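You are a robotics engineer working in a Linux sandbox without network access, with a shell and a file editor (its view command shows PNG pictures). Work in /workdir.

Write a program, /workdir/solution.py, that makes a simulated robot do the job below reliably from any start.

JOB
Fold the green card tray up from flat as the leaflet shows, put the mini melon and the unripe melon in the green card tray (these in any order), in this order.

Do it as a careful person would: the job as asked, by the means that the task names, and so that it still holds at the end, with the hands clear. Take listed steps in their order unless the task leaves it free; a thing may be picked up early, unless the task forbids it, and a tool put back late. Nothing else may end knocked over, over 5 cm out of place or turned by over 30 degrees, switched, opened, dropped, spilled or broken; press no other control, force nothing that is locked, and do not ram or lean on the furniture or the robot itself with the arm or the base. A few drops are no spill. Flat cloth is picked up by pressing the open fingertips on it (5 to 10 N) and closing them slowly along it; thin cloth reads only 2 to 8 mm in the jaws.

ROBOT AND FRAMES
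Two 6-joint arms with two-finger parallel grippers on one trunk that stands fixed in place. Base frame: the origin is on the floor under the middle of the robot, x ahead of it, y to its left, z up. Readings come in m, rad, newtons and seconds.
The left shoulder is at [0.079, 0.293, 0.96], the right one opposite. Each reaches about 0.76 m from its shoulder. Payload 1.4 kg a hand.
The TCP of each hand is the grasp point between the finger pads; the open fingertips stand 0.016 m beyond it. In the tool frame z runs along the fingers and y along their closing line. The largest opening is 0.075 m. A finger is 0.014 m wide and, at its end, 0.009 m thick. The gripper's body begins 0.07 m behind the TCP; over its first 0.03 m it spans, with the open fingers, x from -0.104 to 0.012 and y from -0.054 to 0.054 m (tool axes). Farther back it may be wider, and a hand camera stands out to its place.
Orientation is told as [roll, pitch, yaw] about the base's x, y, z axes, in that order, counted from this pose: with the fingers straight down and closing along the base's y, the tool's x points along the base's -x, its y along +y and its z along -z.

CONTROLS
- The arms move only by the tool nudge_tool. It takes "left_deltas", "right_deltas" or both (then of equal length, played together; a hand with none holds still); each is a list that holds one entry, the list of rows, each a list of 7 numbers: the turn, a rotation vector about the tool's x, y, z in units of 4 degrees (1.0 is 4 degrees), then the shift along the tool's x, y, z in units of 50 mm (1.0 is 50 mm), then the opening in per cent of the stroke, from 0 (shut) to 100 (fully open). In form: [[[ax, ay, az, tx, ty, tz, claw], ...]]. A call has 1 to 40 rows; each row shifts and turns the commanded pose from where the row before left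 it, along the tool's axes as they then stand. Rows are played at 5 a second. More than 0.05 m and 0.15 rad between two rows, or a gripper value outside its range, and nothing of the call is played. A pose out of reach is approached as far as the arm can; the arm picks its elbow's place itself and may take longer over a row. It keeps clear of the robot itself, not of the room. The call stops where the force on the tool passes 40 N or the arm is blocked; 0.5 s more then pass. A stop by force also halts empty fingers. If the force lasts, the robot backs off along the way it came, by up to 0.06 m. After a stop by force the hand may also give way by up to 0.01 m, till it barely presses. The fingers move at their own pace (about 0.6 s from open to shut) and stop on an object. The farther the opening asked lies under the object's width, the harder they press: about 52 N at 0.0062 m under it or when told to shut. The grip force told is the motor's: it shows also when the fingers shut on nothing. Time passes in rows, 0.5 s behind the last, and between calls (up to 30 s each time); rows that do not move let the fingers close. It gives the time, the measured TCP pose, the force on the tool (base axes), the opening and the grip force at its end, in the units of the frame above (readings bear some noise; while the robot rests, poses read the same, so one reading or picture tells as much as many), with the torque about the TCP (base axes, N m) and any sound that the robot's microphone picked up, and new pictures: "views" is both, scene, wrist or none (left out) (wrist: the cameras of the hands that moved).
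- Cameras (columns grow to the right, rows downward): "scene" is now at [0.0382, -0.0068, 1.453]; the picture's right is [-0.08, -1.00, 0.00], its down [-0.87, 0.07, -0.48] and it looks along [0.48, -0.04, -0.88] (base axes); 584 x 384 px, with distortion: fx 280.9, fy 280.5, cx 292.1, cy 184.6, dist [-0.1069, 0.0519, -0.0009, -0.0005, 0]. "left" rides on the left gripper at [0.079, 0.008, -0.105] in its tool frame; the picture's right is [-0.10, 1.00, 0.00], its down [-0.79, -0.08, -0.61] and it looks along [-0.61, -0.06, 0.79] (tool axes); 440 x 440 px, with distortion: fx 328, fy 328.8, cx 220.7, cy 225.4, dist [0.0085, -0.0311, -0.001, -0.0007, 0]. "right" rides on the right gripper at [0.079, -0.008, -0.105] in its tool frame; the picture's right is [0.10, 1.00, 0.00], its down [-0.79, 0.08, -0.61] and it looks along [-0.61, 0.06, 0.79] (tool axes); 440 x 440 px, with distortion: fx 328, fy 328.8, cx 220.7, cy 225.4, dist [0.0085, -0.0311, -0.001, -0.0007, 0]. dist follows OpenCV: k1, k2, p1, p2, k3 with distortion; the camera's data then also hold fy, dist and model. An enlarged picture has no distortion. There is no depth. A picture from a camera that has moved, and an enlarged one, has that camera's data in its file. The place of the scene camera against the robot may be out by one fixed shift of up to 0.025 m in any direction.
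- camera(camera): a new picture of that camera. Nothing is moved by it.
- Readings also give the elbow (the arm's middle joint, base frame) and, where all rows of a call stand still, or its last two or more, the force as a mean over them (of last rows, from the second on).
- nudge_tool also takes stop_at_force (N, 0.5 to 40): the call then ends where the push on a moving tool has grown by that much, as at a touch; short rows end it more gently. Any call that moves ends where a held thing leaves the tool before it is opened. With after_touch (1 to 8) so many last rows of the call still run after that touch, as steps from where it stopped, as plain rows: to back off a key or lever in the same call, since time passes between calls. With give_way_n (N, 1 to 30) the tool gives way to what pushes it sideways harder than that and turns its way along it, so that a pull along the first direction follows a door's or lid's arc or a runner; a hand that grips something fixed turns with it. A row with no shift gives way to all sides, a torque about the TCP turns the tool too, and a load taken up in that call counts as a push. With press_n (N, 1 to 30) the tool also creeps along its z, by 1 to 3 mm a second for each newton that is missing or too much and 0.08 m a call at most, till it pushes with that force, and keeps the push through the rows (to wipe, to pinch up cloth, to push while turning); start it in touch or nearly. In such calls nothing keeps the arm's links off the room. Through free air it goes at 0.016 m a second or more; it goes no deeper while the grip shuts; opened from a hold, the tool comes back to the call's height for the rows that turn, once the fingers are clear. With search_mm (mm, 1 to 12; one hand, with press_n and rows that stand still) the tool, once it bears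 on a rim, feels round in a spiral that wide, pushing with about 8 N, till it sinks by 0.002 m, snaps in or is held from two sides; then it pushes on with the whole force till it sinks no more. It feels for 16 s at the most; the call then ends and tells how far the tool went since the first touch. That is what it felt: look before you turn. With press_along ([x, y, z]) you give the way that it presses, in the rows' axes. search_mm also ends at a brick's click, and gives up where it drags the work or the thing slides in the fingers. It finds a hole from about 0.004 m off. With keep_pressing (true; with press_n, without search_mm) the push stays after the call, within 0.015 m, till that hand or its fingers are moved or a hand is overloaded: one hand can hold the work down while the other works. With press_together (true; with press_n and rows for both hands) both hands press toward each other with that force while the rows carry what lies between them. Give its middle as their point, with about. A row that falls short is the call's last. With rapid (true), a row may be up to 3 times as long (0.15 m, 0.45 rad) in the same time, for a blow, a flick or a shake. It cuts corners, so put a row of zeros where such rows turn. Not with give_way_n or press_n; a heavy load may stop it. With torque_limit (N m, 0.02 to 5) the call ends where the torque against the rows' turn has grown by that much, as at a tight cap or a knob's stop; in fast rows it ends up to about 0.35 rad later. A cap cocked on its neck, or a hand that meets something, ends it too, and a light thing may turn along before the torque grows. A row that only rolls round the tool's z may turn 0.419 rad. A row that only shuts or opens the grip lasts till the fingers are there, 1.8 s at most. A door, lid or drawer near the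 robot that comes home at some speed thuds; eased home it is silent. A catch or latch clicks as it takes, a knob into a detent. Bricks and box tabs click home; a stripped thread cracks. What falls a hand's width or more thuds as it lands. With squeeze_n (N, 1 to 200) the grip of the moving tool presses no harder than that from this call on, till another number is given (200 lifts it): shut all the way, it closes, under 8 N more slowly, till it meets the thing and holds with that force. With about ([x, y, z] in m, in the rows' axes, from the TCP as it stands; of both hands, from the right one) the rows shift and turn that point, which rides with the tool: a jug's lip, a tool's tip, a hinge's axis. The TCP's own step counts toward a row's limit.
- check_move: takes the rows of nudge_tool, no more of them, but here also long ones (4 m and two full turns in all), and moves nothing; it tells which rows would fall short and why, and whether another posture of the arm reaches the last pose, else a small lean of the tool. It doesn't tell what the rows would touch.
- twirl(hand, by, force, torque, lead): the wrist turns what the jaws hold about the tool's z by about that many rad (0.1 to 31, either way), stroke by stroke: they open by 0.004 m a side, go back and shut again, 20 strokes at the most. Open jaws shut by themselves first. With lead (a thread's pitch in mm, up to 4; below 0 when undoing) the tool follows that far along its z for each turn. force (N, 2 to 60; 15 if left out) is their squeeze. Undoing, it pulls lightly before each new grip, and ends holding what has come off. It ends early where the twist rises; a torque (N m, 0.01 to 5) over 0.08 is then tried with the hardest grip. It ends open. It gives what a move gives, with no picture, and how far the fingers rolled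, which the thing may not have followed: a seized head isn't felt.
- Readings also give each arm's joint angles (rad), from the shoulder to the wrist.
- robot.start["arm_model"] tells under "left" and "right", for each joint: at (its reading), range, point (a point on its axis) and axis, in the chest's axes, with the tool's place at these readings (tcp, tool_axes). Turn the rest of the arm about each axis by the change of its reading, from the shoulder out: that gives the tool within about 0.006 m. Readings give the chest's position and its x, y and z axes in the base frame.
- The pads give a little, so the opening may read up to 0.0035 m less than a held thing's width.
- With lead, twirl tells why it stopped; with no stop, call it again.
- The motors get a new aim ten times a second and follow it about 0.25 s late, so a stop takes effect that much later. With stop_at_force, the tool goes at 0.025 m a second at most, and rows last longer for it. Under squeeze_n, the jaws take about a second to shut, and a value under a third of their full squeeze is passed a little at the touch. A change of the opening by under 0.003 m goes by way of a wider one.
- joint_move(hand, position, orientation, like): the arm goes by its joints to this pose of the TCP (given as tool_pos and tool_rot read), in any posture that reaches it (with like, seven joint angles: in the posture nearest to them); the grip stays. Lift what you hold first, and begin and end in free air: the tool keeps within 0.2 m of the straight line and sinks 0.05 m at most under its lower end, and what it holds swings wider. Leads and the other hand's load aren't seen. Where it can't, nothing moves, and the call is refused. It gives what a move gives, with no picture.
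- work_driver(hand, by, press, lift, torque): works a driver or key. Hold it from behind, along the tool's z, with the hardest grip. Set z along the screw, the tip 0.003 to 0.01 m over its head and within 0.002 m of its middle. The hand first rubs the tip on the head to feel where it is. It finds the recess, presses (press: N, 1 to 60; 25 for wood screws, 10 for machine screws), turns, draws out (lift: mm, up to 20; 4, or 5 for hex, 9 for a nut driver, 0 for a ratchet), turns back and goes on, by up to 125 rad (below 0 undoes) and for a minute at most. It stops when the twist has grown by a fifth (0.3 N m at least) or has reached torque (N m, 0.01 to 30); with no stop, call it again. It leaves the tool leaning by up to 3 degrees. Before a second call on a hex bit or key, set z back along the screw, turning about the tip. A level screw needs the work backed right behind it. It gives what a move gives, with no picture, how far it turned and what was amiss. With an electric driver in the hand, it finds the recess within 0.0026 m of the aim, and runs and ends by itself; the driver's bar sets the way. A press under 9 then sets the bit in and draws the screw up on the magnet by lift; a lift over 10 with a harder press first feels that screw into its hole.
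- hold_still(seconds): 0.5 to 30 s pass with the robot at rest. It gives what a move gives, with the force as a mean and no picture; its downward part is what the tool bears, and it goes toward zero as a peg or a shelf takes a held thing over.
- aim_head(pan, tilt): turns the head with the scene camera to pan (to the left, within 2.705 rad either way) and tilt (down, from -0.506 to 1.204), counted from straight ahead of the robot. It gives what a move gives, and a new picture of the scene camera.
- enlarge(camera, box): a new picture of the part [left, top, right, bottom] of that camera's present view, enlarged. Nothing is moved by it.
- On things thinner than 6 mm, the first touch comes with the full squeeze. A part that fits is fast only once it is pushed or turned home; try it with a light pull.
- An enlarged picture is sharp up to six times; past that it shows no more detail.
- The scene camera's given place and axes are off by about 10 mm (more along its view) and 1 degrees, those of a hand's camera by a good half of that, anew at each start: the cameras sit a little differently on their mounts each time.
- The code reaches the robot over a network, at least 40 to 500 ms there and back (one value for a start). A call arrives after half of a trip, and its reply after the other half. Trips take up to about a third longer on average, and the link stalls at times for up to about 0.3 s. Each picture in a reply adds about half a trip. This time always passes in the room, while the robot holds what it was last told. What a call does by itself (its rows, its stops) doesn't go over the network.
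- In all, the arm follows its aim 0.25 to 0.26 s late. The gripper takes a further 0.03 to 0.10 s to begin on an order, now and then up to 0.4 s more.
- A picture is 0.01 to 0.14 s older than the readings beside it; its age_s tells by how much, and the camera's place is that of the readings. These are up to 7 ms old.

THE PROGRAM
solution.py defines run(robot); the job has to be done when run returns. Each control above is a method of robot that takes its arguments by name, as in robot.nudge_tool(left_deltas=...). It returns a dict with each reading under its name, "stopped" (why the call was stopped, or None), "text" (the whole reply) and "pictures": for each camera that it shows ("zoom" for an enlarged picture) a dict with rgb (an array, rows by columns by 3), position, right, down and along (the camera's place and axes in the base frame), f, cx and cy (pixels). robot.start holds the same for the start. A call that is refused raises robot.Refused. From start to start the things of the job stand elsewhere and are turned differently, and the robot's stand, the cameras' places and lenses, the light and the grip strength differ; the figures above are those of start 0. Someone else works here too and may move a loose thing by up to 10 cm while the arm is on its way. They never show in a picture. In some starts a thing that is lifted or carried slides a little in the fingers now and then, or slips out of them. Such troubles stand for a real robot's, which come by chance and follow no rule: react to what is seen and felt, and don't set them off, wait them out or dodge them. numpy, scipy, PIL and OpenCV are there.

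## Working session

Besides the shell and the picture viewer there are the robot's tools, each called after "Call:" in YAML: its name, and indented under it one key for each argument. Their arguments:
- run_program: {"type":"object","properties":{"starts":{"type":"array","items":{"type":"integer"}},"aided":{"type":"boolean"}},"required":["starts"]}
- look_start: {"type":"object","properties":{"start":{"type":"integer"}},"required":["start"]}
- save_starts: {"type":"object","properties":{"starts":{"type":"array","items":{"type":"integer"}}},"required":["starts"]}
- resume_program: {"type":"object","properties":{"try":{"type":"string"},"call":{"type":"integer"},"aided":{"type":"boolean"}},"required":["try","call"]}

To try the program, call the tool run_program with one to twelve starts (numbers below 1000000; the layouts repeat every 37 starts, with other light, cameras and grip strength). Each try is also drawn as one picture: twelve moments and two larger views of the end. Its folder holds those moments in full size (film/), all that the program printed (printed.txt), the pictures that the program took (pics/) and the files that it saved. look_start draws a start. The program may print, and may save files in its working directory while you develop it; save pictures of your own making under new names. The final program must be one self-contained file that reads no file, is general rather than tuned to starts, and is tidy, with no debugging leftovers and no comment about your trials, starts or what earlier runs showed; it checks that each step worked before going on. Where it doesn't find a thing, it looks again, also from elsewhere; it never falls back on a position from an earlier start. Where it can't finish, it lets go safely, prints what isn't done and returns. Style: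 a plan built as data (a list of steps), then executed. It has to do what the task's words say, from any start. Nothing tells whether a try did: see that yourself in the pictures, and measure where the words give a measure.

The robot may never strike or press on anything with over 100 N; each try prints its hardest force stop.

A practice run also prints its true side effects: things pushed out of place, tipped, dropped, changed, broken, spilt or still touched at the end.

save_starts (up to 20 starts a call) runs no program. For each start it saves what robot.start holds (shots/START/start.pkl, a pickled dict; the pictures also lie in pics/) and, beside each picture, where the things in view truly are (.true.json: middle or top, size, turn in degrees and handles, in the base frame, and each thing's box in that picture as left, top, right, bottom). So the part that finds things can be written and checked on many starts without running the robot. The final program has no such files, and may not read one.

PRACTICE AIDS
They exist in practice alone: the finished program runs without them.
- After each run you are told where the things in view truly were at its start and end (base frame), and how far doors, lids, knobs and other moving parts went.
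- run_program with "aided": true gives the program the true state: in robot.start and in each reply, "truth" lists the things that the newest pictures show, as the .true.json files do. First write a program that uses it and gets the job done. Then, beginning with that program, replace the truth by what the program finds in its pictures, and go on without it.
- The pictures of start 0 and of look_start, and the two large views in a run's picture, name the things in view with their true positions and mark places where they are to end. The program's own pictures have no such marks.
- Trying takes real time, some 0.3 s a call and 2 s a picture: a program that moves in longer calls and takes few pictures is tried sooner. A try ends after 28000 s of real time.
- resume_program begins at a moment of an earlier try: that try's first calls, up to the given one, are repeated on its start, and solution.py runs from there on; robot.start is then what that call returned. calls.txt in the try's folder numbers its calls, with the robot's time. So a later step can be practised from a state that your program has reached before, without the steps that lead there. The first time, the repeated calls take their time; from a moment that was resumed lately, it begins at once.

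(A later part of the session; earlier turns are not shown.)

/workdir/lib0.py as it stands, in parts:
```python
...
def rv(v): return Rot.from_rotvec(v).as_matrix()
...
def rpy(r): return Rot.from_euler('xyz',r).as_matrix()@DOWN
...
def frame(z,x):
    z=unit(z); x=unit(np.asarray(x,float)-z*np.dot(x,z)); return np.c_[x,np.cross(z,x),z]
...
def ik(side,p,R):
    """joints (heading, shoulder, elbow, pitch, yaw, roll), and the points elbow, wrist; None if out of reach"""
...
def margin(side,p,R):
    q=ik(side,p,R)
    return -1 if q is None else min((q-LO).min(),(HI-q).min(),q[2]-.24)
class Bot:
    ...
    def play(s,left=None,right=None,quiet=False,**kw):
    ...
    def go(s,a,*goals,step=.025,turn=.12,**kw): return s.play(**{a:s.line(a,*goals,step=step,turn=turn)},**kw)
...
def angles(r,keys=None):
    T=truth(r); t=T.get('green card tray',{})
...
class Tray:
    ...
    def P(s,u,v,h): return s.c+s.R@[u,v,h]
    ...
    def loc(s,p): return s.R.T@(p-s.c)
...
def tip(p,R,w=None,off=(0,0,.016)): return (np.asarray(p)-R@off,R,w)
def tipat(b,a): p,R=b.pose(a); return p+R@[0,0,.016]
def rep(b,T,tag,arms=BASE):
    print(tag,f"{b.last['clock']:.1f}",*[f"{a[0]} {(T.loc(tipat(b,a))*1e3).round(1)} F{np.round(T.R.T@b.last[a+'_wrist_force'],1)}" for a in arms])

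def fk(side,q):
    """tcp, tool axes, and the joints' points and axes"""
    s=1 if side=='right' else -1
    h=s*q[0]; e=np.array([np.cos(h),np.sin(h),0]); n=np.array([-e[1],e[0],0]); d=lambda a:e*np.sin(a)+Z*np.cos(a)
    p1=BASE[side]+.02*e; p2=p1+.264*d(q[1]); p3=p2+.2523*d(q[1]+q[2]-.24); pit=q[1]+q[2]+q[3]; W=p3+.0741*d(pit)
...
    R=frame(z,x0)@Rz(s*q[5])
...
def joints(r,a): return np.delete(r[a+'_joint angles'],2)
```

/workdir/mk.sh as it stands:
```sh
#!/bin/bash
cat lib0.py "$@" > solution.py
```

```bash
cd /workdir; ls runs/017_start21; cat > t.py <<'E'
from lib0 import *
L=pickle.load(open('runs/017_start21/log.pkl','rb'))
D=[];Tq=[]
for cmd,r in L[1:]:
    a='right'; q=joints(r,a); qc=ik(a,*cmd[a]); qm=ik(a,np.array(r[a+'_tool_pos']),rpy(r[a+'_tool_rot'])); p,R,P,A=fk(a,q)
    tau=np.array([A[i]@(np.cross(p-P[i],r[a+'_wrist_force'])+r[a+'_ft_torque']) for i in range(6)])
    print(((qm-qc)*1e3).round(0),tau.round(2),r['stopped'] and 'S' or '')
    if not r['stopped']: D.append(qm-qc);Tq.append(tau)
D=np.array(D);Tq=np.array(Tq)
for i in range(6):
    k=np.polyfit(D[:,i],Tq[:,i],1); print(i,k,np.std(Tq[:,i]-np.polyval(k,D[:,i])))
E
python3 t.py
```

```text
calls.txt
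film
film.png
log.pkl
pics
printed.txt
solution.py
[ 2. -4.  3. -1. -5.  3.] [ 0.16  0.55  1.48  1.   -0.06 -0.13] 
[  0.   8.  -9.   9.   2. -10.] [-0.25 -0.24 -1.16 -0.79  0.13  0.07] 
[-1. -2. -0. -2. -5.  3.] [-0.05  0.17  1.17  0.92  0.   -0.11] 
[ 0. -3. -0. -1. -2. -8.] [-0.02 -0.51 -0.42 -0.05 -0.04 -0.03] 
[ 5.  8. -3. -3.  6. 10.] [-0.58 -0.22 -1.1  -0.73  0.2   0.22] 
[ 5.  2. -6.  6. -2. -0.] [ 0.1   0.09  1.05  0.75 -0.05 -0.2 ] 
[ 4.  2. -2. -2. -8. -8.] [-0.13  0.68  1.38  0.81  0.12 -0.13] 
[ 4.  3.  1. -0.  7.  7.] [-0.22  0.41 -0.68 -0.6   0.22  0.18] 
[ 0. -6.  6. -6.  3. -8.] [ 0.02 -0.11  0.05  0.11  0.03 -0.06] 
[ 5.  5. -0. -1. -1. 14.] [-0.06 -0.16 -1.02 -0.66  0.01  0.13] 
[-1.  0. -6.  3. -6.  4.] [-0.34 -0.17  0.7   0.57  0.07 -0.05] 
[ 1.  0. -8.  5. -2. -6.] [ 0.25  0.03  0.91  0.78 -0.13 -0.17] 
[ 0.  5. -5.  2.  1.  8.] [-0.24  0.03 -0.48 -0.38  0.11  0.1 ] 
[ 0.  6. -5.  6.  1.  3.] [-0.22 -0.38 -1.4  -0.99  0.03  0.23] 
[ -2.  -6.  -2.   7.  -2. -13.] [-0.25 -0.47 -0.44 -0.12  0.07 -0.  ] 
[ -1. -30.  -6.  37.  -2.  -6.] [ 0.03 -0.95 -1.15 -0.46 -0.12  0.07] S
[ 0. -3.  3. -3. -1. -3.] [ 0.02 -1.54 -0.32  0.34 -0.11 -0.12] 
[-0. -6.  3. -1. -2. -3.] [-0.24 -1.13  0.12  0.52  0.01 -0.11] 
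[-0. -9.  3.  2. -2. -4.] [-0.21 -2.1  -0.16  0.67 -0.15 -0.15] 
[ -0. -11.   2.   6.  -2.  -3.] [-0.56 -3.09 -0.93  0.49 -0.06 -0.1 ] 
[ -0. -11.   4.  33.  -5.  -2.] [-0.36 -2.55  0.12  1.08 -0.1  -0.15] 
[  0. -11.   6.  58. -10.  -2.] [-0.17 -2.45  0.62  1.5  -0.2  -0.28] 
[-3. -7. -4. 12. -7. -6.] [-1.11 -2.83 -1.8  -0.23  0.24  0.04] 
[  3.  -4.  -2.   4. -25.   7.] [ 0.43 -1.73  0.22  0.8  -0.48 -0.12] 
[  6.  -1.  -0.  -6. -49.   6.] [ 1.31 -1.03 -0.77 -0.15 -0.85  0.  ] 
[-4. -6. -7. 17. -1. -9.] [-1.07 -2.25 -0.26  0.65  0.24 -0.1 ] 
[-4. -2. -4.  8. -0. -9.] [-0.8  -2.07 -0.74  0.21  0.16 -0.03] 
[-4.  2. -3.  3. -0. -9.] [-0.37 -1.3  -0.82 -0.12  0.02  0.02] 
[-1.  5. -4.  2.  4. -4.] [-0.92 -0.67 -0.19  0.11  0.31  0.04] 
[-0.  5. -1. -1.  4. -4.] [-0.67 -0.45 -1.02 -0.57  0.29  0.1 ] 
[ 1.  5. -1. -4.  6. -2.] [-0.07  0.52 -0.16 -0.35  0.12  0.05] 
0 [106.7386  -0.2823] 0.3644510109450867
1 [133.4908  -0.663 ] 0.7796486256278301
2 [34.9137 -0.1494] 0.8244044680827415
3 [23.2005  0.0666] 0.5695728797816605
4 [19.0449  0.0707] 0.11223557674062604
5 [ 6.574  -0.0186] 0.11705987638794922
```

```bash
cd /workdir
cat >> lib0.py <<'E'
K=np.array([200,200,200,20,20,20.])
def push(side,pose,F,off=(0,0,.016)):
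    p,R,w=pose; q=ik(side,p,R); _,_,P,A=fk(side,q)
    tau=np.einsum('ij,ij->i',A,np.cross(p+R@off-P,F))
    return (*fk(side,q+tau/K)[:2],w)
E
cat > e1.py <<'E'
def run(robot):
    b=Bot(robot); T=Tray([.41,.066],np.radians(-60))
    RL=frame(T.D(0,-.3,-1),T.D(-1,-.6,0)); print(margin('left',*tip(T.P(-.01,.015,0),RL)[:2]))
    b.grip={'left':0,'right':0}
    b.go('left',tip(T.P(-.01,.025,.02),RL,0),quiet=True)
    b.go('left',tip(T.P(-.01,.025,-.01),RL,0),step=.002,stop_at_force=6,quiet=True)
    b.play(left=[(*b.cmd['left'],0)]*3,press_n=20,keep_pressing=True,quiet=True)
    RR=frame(T.D(0,-.03,-1),-T.u)
    for top in (20,35):
        b.go('right',tip(T.P(-.01,-.16,.05),RR,0),tip(T.P(-.01,-.141,.02),RR,0),quiet=True)
        b.go('right',tip(T.P(-.01,-.141,-.01),RR,0),step=.002,stop_at_force=6,quiet=True); rep(b,T,'touch',['right'])
        h=T.loc(tipat(b,'right'))[2]
        b.play(right=[push('right',tip(T.P(-.01,-.141+.007*s,h),RR,0),T.D(0,9*s,-2)) for s in np.linspace(0,1,6)],quiet=True); rep(b,T,'edge',['right'])
        v=T.loc(tipat(b,'right'))[1]
        path=[]
        for a in np.radians(np.arange(0,top+1,2.5)):
            path.append(push('right',tip(T.P(-.01,v+.064*(1-np.cos(a)),h+.064*np.sin(a)),RR,0),rv(-T.u*a)@T.D(0,8,3)))
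        b.play(right=path,quiet=True,views='wrist'); rep(b,T,top,['right']); angles(b.last)
        b.go('right',(b.cmd['right'][0]+T.D(0,-.07,.01),None,0),quiet=True,views='wrist'); angles(b.last)
E
./mk.sh e1.py
```

```text
(no output)
```

Call:
resume_program:
  try: "runs/006_start21"
  call: 1
  aided: true

```text
start 21: the program ran to its end; ended at 30 s after 13 calls; force stops 0; side effects: melon tray is still touched; picture: runs/018_start21/film.png
truly, at the start (base frame, m): green card tray middle [0.41, 0.066, 0.741], turned -60.0 degrees; mini melon middle [0.679, -0.071, 0.772], turned -18.0 degrees; green card tray inside top [0.413, 0.068, 0.743], turned -60.0 degrees; unripe melon middle [0.712, 0.023, 0.772], turned 162.0 degrees; green card tray left outer wall middle [0.331, 0.2, 0.741], turned to 0.0 degrees (shut 90.0, open 0.0); green card tray left wall top middle [0.314, 0.23, 0.741], turned to 0.0 degrees (shut 90.0, open 0.0); green card tray left back ear middle [0.419, 0.246, 0.741], turned to 0.0 degrees (shut 90.0, open 0.0); green card tray left inner wall middle [0.297, 0.259, 0.741], turned to 0.0 degrees (shut 90.0, open 0.0); leaflet middle [0.526, 0.331, 0.873], turned -36.0 degrees; green card tray left front ear middle [0.248, 0.146, 0.741], turned to 0.0 degrees (shut 90.0, open 0.0); green card tray right front ear middle [0.4, -0.115, 0.741], turned to 0.0 degrees (shut 90.0, open 0.0); green card tray back wall middle [0.497, 0.116, 0.741], turned to 0.0 degrees (shut 90.0, open 0.0); green card tray front wall middle [0.323, 0.015, 0.741], turned to 0.0 degrees (shut 90.0, open 0.0); green card tray right outer wall middle [0.488, -0.068, 0.741], turned to 0.0 degrees (shut 90.0, open 0.0); green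 card tray right wall top middle [0.505, -0.098, 0.741], turned to 0.0 degrees (shut 90.0, open 0.0); green card tray right inner wall middle [0.523, -0.128, 0.741], turned to 0.0 degrees (shut 90.0, open 0.0)
truly, at the end (base frame, m): green card tray middle [0.409, 0.066, 0.741], turned -60.0 degrees; mini melon middle [0.679, -0.071, 0.772], turned -18.0 degrees; green card tray inside top [0.413, 0.068, 0.743], turned -60.0 degrees; unripe melon middle [0.712, 0.023, 0.772], turned 162.0 degrees; green card tray back wall middle [0.496, 0.116, 0.742], turned to 0.9 degrees (shut 90.0, open 0.0); green card tray front wall middle [0.322, 0.015, 0.743], turned to 2.8 degrees (shut 90.0, open 0.0); green card tray left outer wall middle [0.331, 0.2, 0.742], turned to 0.1 degrees (shut 90.0, open 0.0); green card tray left back ear middle [0.419, 0.246, 0.742], turned to 0.0 degrees (shut 90.0, open 0.0); green card tray left front ear middle [0.247, 0.146, 0.743], turned to 0.0 degrees (shut 90.0, open 0.0); green card tray right outer wall middle [0.487, -0.068, 0.742], turned to 0.3 degrees (shut 90.0, open 0.0); green card tray right back ear middle [0.571, -0.015, 0.742], turned to 0.0 degrees (shut 90.0, open 0.0); green card tray right front ear middle [0.4, -0.115, 0.743], turned to 0.0 degrees (shut 90.0, open 0.0); green card tray left wall top middle [0.313, 0.23, 0.742], turned to -0.0 degrees (shut 90.0, open 0.0); green card tray right wall top middle [0.505, -0.098, 0.742], turned to -0.0 degrees (shut 90.0, open 0.0); green card tray left inner wall middle [0.296, 0.259, 0.742], turned to -0.0 degrees (shut 90.0, open 0.0); green card tray right inner wall middle [0.522, -0.128, 0.742], turned to -0.0 degrees (shut 90.0, open 0.0)
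truly, parts that move: green card tray left outer wall turns from 90 (shut) to 0 (open) degrees: 0 at the start, 0 to 0.4 on the way, 0.1 at the end; green card tray left wall top turns from 90 (shut) to 0 (open) degrees: 0 at the start, 0 to 0 on the way, -0 at the end; green card tray left back ear turns from 90 (shut) to 0 (open) degrees: 0 at the start, 0 to 0 on the way, 0 at the end; green card tray left inner wall turns from 90 (shut) to 0 (open) degrees: 0 at the start, 0 to 0 on the way, -0 at the end; green card tray left front ear turns from 90 (shut) to 0 (open) degrees: 0 at the start, 0 to 0 on the way, 0 at the end; green card tray right front ear turns from 90 (shut) to 0 (open) degrees: 0 at the start, 0 to 0 on the way, 0 at the end; green card tray back wall turns from 90 (shut) to 0 (open) degrees: 0 at the start, 0 to 3.6 on the way, 0.9 at the end; green card tray front wall turns from 90 (shut) to 0 (open) degrees: 0 at the start, 0 to 18.3 on the way, 2.8 at the end
0.3657826155217836
touch 13.1 r [  -9.4 -141.5    1.6] F[ 0.7 -1.1  1.7]
edge 14.9 r [  -8.1 -132.5    3.4] F[  1.2 -12.    0.1]
20 17.3 r [  -8.3 -129.9   22.8] F[ 0.1 -6.6 -5. ]
   tray [0.409, 0.066, 0.743] -60.0 2 bw=1 fw=13
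   tray [0.409, 0.066, 0.741] -60.0 0 bw=1
touch 23.1 r [ -11.4 -140.8    1.6] F[-0.1 -0.4  2. ]
edge 24.9 r [  -8.2 -132.8    3.2] F[ -0.3 -11.9   0.8]
35 28.5 r [  -7.6 -127.4   35.2] F[-1.  -6.9 -5. ]
   tray [0.409, 0.066, 0.746] -60.0 4 bw=3 fw=18
   tray [0.409, 0.066, 0.741] -60.0 0 bw=0 fw=2
```

```bash
cd /workdir
cat > e1.py <<'E'
def run(robot):
    b=Bot(robot); T=Tray([.41,.066],np.radians(-60))
    RL=frame(T.D(-.15,-.35,-1),T.D(-1,-.6,0))
    RL=frame(T.D(.1,-.35,-1),T.D(-1,-.6,0))
    b.grip={'left':0,'right':0}
    b.go('left',tip(T.P(-.05,-.01,.02),RL,0),quiet=True)
    b.go('left',tip(T.P(-.05,-.01,-.01),RL,0),step=.002,stop_at_force=6,quiet=True)
    b.play(left=[push('left',(*b.cmd['left'],0),-Z*f) for f in (5,10,15,20,25)],quiet=True); rep(b,T,'hold')
    RR=frame(T.D(0,-.03,-1),-T.u); U=0.0
    b.go('right',tip(T.P(U,-.16,.05),RR,0),tip(T.P(U,-.141,.02),RR,0),quiet=True)
    b.go('right',tip(T.P(U,-.141,-.01),RR,0),step=.002,stop_at_force=6,quiet=True); rep(b,T,'touch',['right'])
    h=T.loc(tipat(b,'right'))[2]
    b.play(right=[push('right',tip(T.P(U,-.141+.007*s,h),RR,0),T.D(0,9*s,-2)) for s in np.linspace(0,1,6)],quiet=True); rep(b,T,'edge',['right'])
    v=T.loc(tipat(b,'right'))[1]
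    path=[]
    for a in np.radians(np.arange(0,51,2.5)):
        path.append(push('right',tip(T.P(U,v+.064*(1-np.cos(a)),h+.064*np.sin(a)),RR,0),rv(-T.u*a)@T.D(0,8,4)))
    b.play(right=path,quiet=True,views='wrist'); rep(b,T,50); angles(b.last)
    b.go('right',(b.cmd['right'][0]+T.D(0,-.09,.01),None,0),quiet=True,views='both'); angles(b.last)
    RR=frame(T.D(0,.7,-1),-T.u); v0=v+.064+.009
    P=lambda a,r=.045:T.P(U,v0-r*np.cos(a)-.008*np.sin(a),h+r*np.sin(a)-.008*np.cos(a))
    b.go('right',tip(T.P(U,v0-.08,.02),RR,0),quiet=True)
    for lo,hi in ((25,70),(50,100),(75,115)):
        b.go('right',tip(P(np.radians(lo)),RR,0),quiet=True)
        b.play(right=[push('right',tip(P(a),RR,0),rv(-T.u*a)@T.D(0,0,4)) for a in np.radians(np.arange(lo,hi+1,5))],quiet=True,views='wrist'); rep(b,T,hi); angles(b.last)
        b.go('right',(b.cmd['right'][0]+T.D(0,-.06,-.01),None,0),quiet=True,views='both'); angles(b.last)
    angles(robot.hold_still(seconds=20)); angles(robot.camera(camera='scene'))
E
./mk.sh e1.py
```

```text
(no output)
```

Call:
resume_program:
  try: "runs/006_start21"
  call: 1
  aided: true

```text
start 21: the program ran to its end; ended at 60 s after 20 calls; force stops 0; side effects: melon tray is still touched; picture: runs/019_start21/film.png
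truly, at the start (base frame, m): green card tray middle [0.41, 0.066, 0.741], turned -60.0 degrees; mini melon middle [0.679, -0.071, 0.772], turned -18.0 degrees; green card tray inside top [0.413, 0.068, 0.743], turned -60.0 degrees; unripe melon middle [0.712, 0.023, 0.772], turned 162.0 degrees; green card tray left outer wall middle [0.331, 0.2, 0.741], turned to 0.0 degrees (shut 90.0, open 0.0); green card tray left wall top middle [0.314, 0.23, 0.741], turned to 0.0 degrees (shut 90.0, open 0.0); green card tray left back ear middle [0.419, 0.246, 0.741], turned to 0.0 degrees (shut 90.0, open 0.0); green card tray left inner wall middle [0.297, 0.259, 0.741], turned to 0.0 degrees (shut 90.0, open 0.0); leaflet middle [0.526, 0.331, 0.873], turned -36.0 degrees; green card tray left front ear middle [0.248, 0.146, 0.741], turned to 0.0 degrees (shut 90.0, open 0.0); green card tray right front ear middle [0.4, -0.115, 0.741], turned to 0.0 degrees (shut 90.0, open 0.0); green card tray back wall middle [0.497, 0.116, 0.741], turned to 0.0 degrees (shut 90.0, open 0.0); green card tray front wall middle [0.323, 0.015, 0.741], turned to 0.0 degrees (shut 90.0, open 0.0); green card tray right outer wall middle [0.488, -0.068, 0.741], turned to 0.0 degrees (shut 90.0, open 0.0); green card tray right wall top middle [0.505, -0.098, 0.741], turned to 0.0 degrees (shut 90.0, open 0.0); green card tray right inner wall middle [0.523, -0.128, 0.741], turned to 0.0 degrees (shut 90.0, open 0.0)
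truly, at the end (base frame, m): green card tray middle [0.415, 0.072, 0.741], turned -57.0 degrees; mini melon middle [0.679, -0.071, 0.772], turned -18.0 degrees; green card tray inside top [0.419, 0.075, 0.743], turned -57.0 degrees; unripe melon middle [0.712, 0.023, 0.772], turned 162.0 degrees; green card tray front wall middle [0.331, 0.018, 0.741], turned to 0.0 degrees (shut 90.0, open 0.0); green card tray left outer wall middle [0.331, 0.203, 0.741], turned to 0.0 degrees (shut 90.0, open 0.0); green card tray back wall middle [0.5, 0.127, 0.742], turned to 0.1 degrees (shut 90.0, open 0.0); green card tray left wall top middle [0.312, 0.232, 0.742], turned to -0.0 degrees (shut 90.0, open 0.0); green card tray left front ear middle [0.25, 0.145, 0.742], turned to 0.0 degrees (shut 90.0, open 0.0); green card tray left back ear middle [0.417, 0.253, 0.742], turned to 0.0 degrees (shut 90.0, open 0.0); green card tray right front ear middle [0.414, -0.108, 0.742], turned to 0.0 degrees (shut 90.0, open 0.0); green card tray left inner wall middle [0.294, 0.261, 0.742], turned to -0.0 degrees (shut 90.0, open 0.0); green card tray right outer wall middle [0.499, -0.058, 0.742], turned to 0.2 degrees (shut 90.0, open 0.0); green card tray right wall top middle [0.518, -0.087, 0.742], turned to 0.0 degrees (shut 90.0, open 0.0); green card tray right back ear middle [0.581, -0.001, 0.742], turned to -0.0 degrees (shut 90.0, open 0.0); green card tray right inner wall middle [0.537, -0.116, 0.742], turned to 0.0 degrees (shut 90.0, open 0.0)
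truly, parts that move: green card tray left outer wall turns from 90 (shut) to 0 (open) degrees: 0 at the start, 0 to 0.2 on the way, 0 at the end; green card tray left wall top turns from 90 (shut) to 0 (open) degrees: 0 at the start, 0 to 0 on the way, -0 at the end; green card tray left back ear turns from 90 (shut) to 0 (open) degrees: 0 at the start, 0 to 0 on the way, 0 at the end; green card tray left inner wall turns from 90 (shut) to 0 (open) degrees: 0 at the start, 0 to 0 on the way, -0 at the end; green card tray left front ear turns from 90 (shut) to 0 (open) degrees: 0 at the start, 0 to 0 on the way, 0 at the end; green card tray right front ear turns from 90 (shut) to 0 (open) degrees: 0 at the start, 0 to 0 on the way, 0 at the end; green card tray back wall turns from 90 (shut) to 0 (open) degrees: 0 at the start, 0 to 0.1 on the way, 0.1 at the end; green card tray front wall turns from 90 (shut) to 0 (open) degrees: 0 at the start, 0 to 1 on the way, 0 at the end
hold 9.3 l [-53.7  -9.5   1.2] F[ 3.2  3.9 29.2] r [  28.5 -144.7   19.6] F[0.4 1.1 1.3]
touch 14.4 r [   0.5 -141.5    1.3] F[-0.6  0.4  1.8]
edge 16.2 r [   2.6 -130.     3.2] F[ 0.9 -5.5  0.3]
50 21.0 l [-53.9  -7.5   5.9] F[0.5 2.9 9.5] r [ -2.2 -73.9  54.9] F[ 0.3 -3.1  1.1]
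   tray [0.416, 0.072, 0.741] -57.0 0 
   tray [0.416, 0.072, 0.741] -57.0 0 
70 27.7 l [-53.9  -7.6   6. ] F[1.1 3.2 9. ] r [ -2.6 -63.8  53.7] F[-0.4 -0.2 -0.9]
   tray [0.416, 0.072, 0.741] -57.0 0 
   tray [0.416, 0.072, 0.741] -57.0 0 
100 32.8 l [-53.9  -7.6   6. ] F[0.3 2.  9.6] r [ -0.7 -45.   56. ] F[ 0.6 -3.8  0.5]
   tray [0.415, 0.072, 0.741] -57.0 0 
   tray [0.415, 0.072, 0.741] -57.0 0 
115 37.5 l [-54.   -7.7   6. ] F[0.3 2.  9.1] r [  0.6 -36.7  51.6] F[-0.2  0.   1.4]
   tray [0.415, 0.072, 0.741] -57.0 0 
   tray [0.415, 0.072, 0.741] -57.0 0 
   tray [0.415, 0.072, 0.741] -57.0 0 
   tray [0.415, 0.072, 0.741] -57.0 0
```

```bash
cd /workdir; ls; cat lib0.py; cat e1.py; cat mk.sh
```

```text
crop.py
e1.py
geo.py
lib0.py
mk.sh
mont.py
pics
runs
shots
solution.py
start0
t.py
tab.py
v
import numpy as np, cv2, pickle, time
from scipy.spatial.transform import Rotation as Rot
np.set_printoptions(precision=4,suppress=True,linewidth=170)
DOWN=np.diag([-1.,1.,-1.])
def rv(v): return Rot.from_rotvec(v).as_matrix()
def Rz(a): return rv([0,0,a])
def rpy(r): return Rot.from_euler('xyz',r).as_matrix()@DOWN
def torpy(R): return Rot.from_matrix(R@DOWN).as_euler('xyz')
def unit(v): v=np.asarray(v,float); return v/np.linalg.norm(v)
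def frame(z,x):
    z=unit(z); x=unit(np.asarray(x,float)-z*np.dot(x,z)); return np.c_[x,np.cross(z,x),z]
BASE={'left':np.array([.06,.3,.96]),'right':np.array([.06,-.3,.96])}
LO=np.array([-2.583,-1.536,.035,-1.536,.035,-2.059]);HI=np.array([3.019,2.059,3.054,1.536,3.107,2.059])
def ik(side,p,R):
    """joints (heading, shoulder, elbow, pitch, yaw, roll), and the points elbow, wrist; None if out of reach"""
    W=p-R@[.0441,0,.1662]-BASE[side]
    h=np.arctan2(W[1],W[0]); e=np.array([np.cos(h),np.sin(h),0]); n=np.array([-e[1],e[0],0])
    z=R[:,2]; yaw=np.arcsin(np.clip(z@n,-1,1)); pit=np.arctan2(z@e,z[2])%(2*np.pi)
    r=W@e-.02-.0741*np.sin(pit); u=W[2]-.0741*np.cos(pit)
    c=(r*r+u*u-.264**2-.2523**2)/(2*.264*.2523)
    if abs(c)>1: return None
    b=np.arccos(c); a=np.arctan2(r,u)-np.arctan2(.2523*np.sin(b),.264+.2523*np.cos(b))
    x0=e*np.cos(pit)-np.array([0,0,1.])*np.sin(pit)
    roll=np.arctan2(np.cross(x0,R[:,0])@z,x0@R[:,0])
    s=1 if side=='right' else -1
    return np.array([s*h,a,b+.24,pit-a-b-.24,np.pi/2-s*yaw,s*roll])
def margin(side,p,R):
    q=ik(side,p,R)
    return -1 if q is None else min((q-LO).min(),(HI-q).min(),q[2]-.24)
class Bot:
    def __init__(s,robot):
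        s.r=robot; s.last=robot.start; s.cmd={}; s.log=[]; s.grip={}
        for a in BASE:
            s.cmd[a]=s.pose(a); s.grip[a]=s.last[a+'_gripper_width']
    def pose(s,a): return np.array(s.last[a+'_tool_pos']),rpy(s.last[a+'_tool_rot'])
    def rows(s,a,path):
        p,R=s.cmd[a]; out=[]
        for q,Q,w in path:
            out.append([*(Rot.from_matrix(R.T@Q).as_rotvec()/np.radians(4)),*(R.T@(q-p)/.05),float(np.clip(w/.075*100,0,100))]); p,R=q,Q
        return [[float(x) for x in r] for r in out]
    def play(s,left=None,right=None,quiet=False,**kw):
        P={a:list(p) for a,p in(('left',left),('right',right)) if p}
        n=max(map(len,P.values()))
        for a in P: P[a]+=[P[a][-1]]*(n-len(P[a]))
        for i in range(0,n,40):
            k=dict(kw)
            if i+40<n: k.pop('views',None)
            s.last=s.r.nudge_tool(**{a+'_deltas':[s.rows(a,P[a][i:i+40])] for a in P},**k)
            for a in P:
                q,Q,w=P[a][i:i+40][-1]; s.cmd[a]=(q,Q); s.grip[a]=w
            s.log.append((dict(s.cmd),{k:v for k,v in s.last.items() if k not in('pictures','text')})); pickle.dump(s.log,open('log.pkl','wb'))
            if s.last['stopped']: break
        if not quiet:
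            for a in P: s.show(a)
        if s.last['stopped']:
            'as was asked' in s.last['stopped'] or print('STOP',s.last['stopped'][:110])
            for a in P: s.cmd[a]=s.pose(a)
        return s.last
    def show(s,a):
        p,R=s.pose(a); q,Q=s.cmd[a]
        print(f"{s.last['clock']:.1f}",a,'at',p,'err mm',((p-q)*1e3).round(1),'deg',np.degrees(Rot.from_matrix(R@Q.T).as_rotvec()).round(1),'F',s.last[a+'_wrist_force'],'w',s.last[a+'_gripper_width'])
    def line(s,a,*goals,step=.025,turn=.12,start=None):
        p,R=s.cmd[a]; w=s.grip[a]; out=[]
        if start: p,R,w=start
        for q,Q,v in goals:
            q=p if q is None else np.asarray(q,float); Q=R if Q is None else Q; v=w if v is None else v
            d=Rot.from_matrix(R.T@Q).as_rotvec()
            n=max(1,int(np.ceil(max(np.linalg.norm(q-p)/step,np.linalg.norm(d)/turn))))
            out+=[(p+(q-p)*t,R@rv(d*t),w+(v-w)*t) for t in np.arange(1,n+1)/n]
            p,R,w=q,Q,v
        return out
    def go(s,a,*goals,step=.025,turn=.12,**kw): return s.play(**{a:s.line(a,*goals,step=step,turn=turn)},**kw)
def project(pic,P):
    P=np.atleast_2d(P)-pic['position']; x=P@pic['right'];y=P@pic['down'];z=P@pic['along']
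    x=x/z;y=y/z
    if pic.get('dist') is not None:
        k1,k2,p1,p2,k3=pic['dist']; r=x*x+y*y; g=1+k1*r+k2*r*r+k3*r**3
        x,y=x*g+2*p1*x*y+p2*(r+2*x*x),y*g+p1*(r+2*y*y)+2*p2*x*y
    return np.c_[pic['cx']+pic['f']*x,pic['cy']+pic.get('fy',pic['f'])*y]
def truth(r): return {t['name'].replace('green card tray ',''):t for t in r.get('truth',[])}
def angles(r,keys=None):
    T=truth(r); t=T.get('green card tray',{})
    print('   tray',t.get('centre'),t.get('yaw'),t.get('tilt'),' '.join(''.join(w[0] for w in n.split())+'=%d'%T[n]['now'] for n in sorted(T) if abs(T[n].get('now',0))>.5))
Z=np.array([0,0,1.])
class Tray:
    def __init__(s,c,yaw): s.c=np.array([c[0],c[1],.74]); s.R=Rz(yaw); s.yaw=yaw; s.u,s.v=s.R[:,0],s.R[:,1]
    def P(s,u,v,h): return s.c+s.R@[u,v,h]
    def D(s,u,v,h): return s.R@[u,v,h]
    def loc(s,p): return s.R.T@(p-s.c)
def true_tray(r):
    t=truth(r)['green card tray']; y=np.radians(t['yaw'])
    return Tray(t['centre'],y if np.sin(y)<0 else y-np.pi)
def tip(p,R,w=None,off=(0,0,.016)): return (np.asarray(p)-R@off,R,w)
def tipat(b,a): p,R=b.pose(a); return p+R@[0,0,.016]
def rep(b,T,tag,arms=BASE):
    print(tag,f"{b.last['clock']:.1f}",*[f"{a[0]} {(T.loc(tipat(b,a))*1e3).round(1)} F{np.round(T.R.T@b.last[a+'_wrist_force'],1)}" for a in arms])

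def fk(side,q):
    """tcp, tool axes, and the joints' points and axes"""
    s=1 if side=='right' else -1
    h=s*q[0]; e=np.array([np.cos(h),np.sin(h),0]); n=np.array([-e[1],e[0],0]); d=lambda a:e*np.sin(a)+Z*np.cos(a)
    p1=BASE[side]+.02*e; p2=p1+.264*d(q[1]); p3=p2+.2523*d(q[1]+q[2]-.24); pit=q[1]+q[2]+q[3]; W=p3+.0741*d(pit)
    x0=d(pit+np.pi/2); yaw=-s*(q[4]-np.pi/2); z=d(pit)*np.cos(yaw)+n*np.sin(yaw)
    R=frame(z,x0)@Rz(s*q[5])
    return W+R@[.0441,0,.1662],R,np.array([BASE[side],p1,p2,p3,W,W]),np.array([s*Z,n,n,n,s*x0,s*z])
def joints(r,a): return np.delete(r[a+'_joint angles'],2)
K=np.array([200,200,200,20,20,20.])
def push(side,pose,F,off=(0,0,.016)):
    p,R,w=pose; q=ik(side,p,R); _,_,P,A=fk(side,q)
    tau=np.einsum('ij,ij->i',A,np.cross(p+R@off-P,F))
    return (*fk(side,q+tau/K)[:2],w)
def run(robot):
    b=Bot(robot); T=Tray([.41,.066],np.radians(-60))
    RL=frame(T.D(-.15,-.35,-1),T.D(-1,-.6,0))
    RL=frame(T.D(.1,-.35,-1),T.D(-1,-.6,0))
    b.grip={'left':0,'right':0}
    b.go('left',tip(T.P(-.05,-.01,.02),RL,0),quiet=True)
    b.go('left',tip(T.P(-.05,-.01,-.01),RL,0),step=.002,stop_at_force=6,quiet=True)
    b.play(left=[push('left',(*b.cmd['left'],0),-Z*f) for f in (5,10,15,20,25)],quiet=True); rep(b,T,'hold')
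    RR=frame(T.D(0,-.03,-1),-T.u); U=0.0
    b.go('right',tip(T.P(U,-.16,.05),RR,0),tip(T.P(U,-.141,.02),RR,0),quiet=True)
    b.go('right',tip(T.P(U,-.141,-.01),RR,0),step=.002,stop_at_force=6,quiet=True); rep(b,T,'touch',['right'])
    h=T.loc(tipat(b,'right'))[2]
    b.play(right=[push('right',tip(T.P(U,-.141+.007*s,h),RR,0),T.D(0,9*s,-2)) for s in np.linspace(0,1,6)],quiet=True); rep(b,T,'edge',['right'])
    v=T.loc(tipat(b,'right'))[1]
    path=[]
    for a in np.radians(np.arange(0,51,2.5)):
        path.append(push('right',tip(T.P(U,v+.064*(1-np.cos(a)),h+.064*np.sin(a)),RR,0),rv(-T.u*a)@T.D(0,8,4)))
    b.play(right=path,quiet=True,views='wrist'); rep(b,T,50); angles(b.last)
    b.go('right',(b.cmd['right'][0]+T.D(0,-.09,.01),None,0),quiet=True,views='both'); angles(b.last)
    RR=frame(T.D(0,.7,-1),-T.u); v0=v+.064+.009
    P=lambda a,r=.045:T.P(U,v0-r*np.cos(a)-.008*np.sin(a),h+r*np.sin(a)-.008*np.cos(a))
    b.go('right',tip(T.P(U,v0-.08,.02),RR,0),quiet=True)
    for lo,hi in ((25,70),(50,100),(75,115)):
        b.go('right',tip(P(np.radians(lo)),RR,0),quiet=True)
        b.play(right=[push('right',tip(P(a),RR,0),rv(-T.u*a)@T.D(0,0,4)) for a in np.radians(np.arange(lo,hi+1,5))],quiet=True,views='wrist'); rep(b,T,hi); angles(b.last)
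        b.go('right',(b.cmd['right'][0]+T.D(0,-.06,-.01),None,0),quiet=True,views='both'); angles(b.last)
    angles(robot.hold_still(seconds=20)); angles(robot.camera(camera='scene'))
#!/bin/bash
cat lib0.py "$@" > solution.py
```

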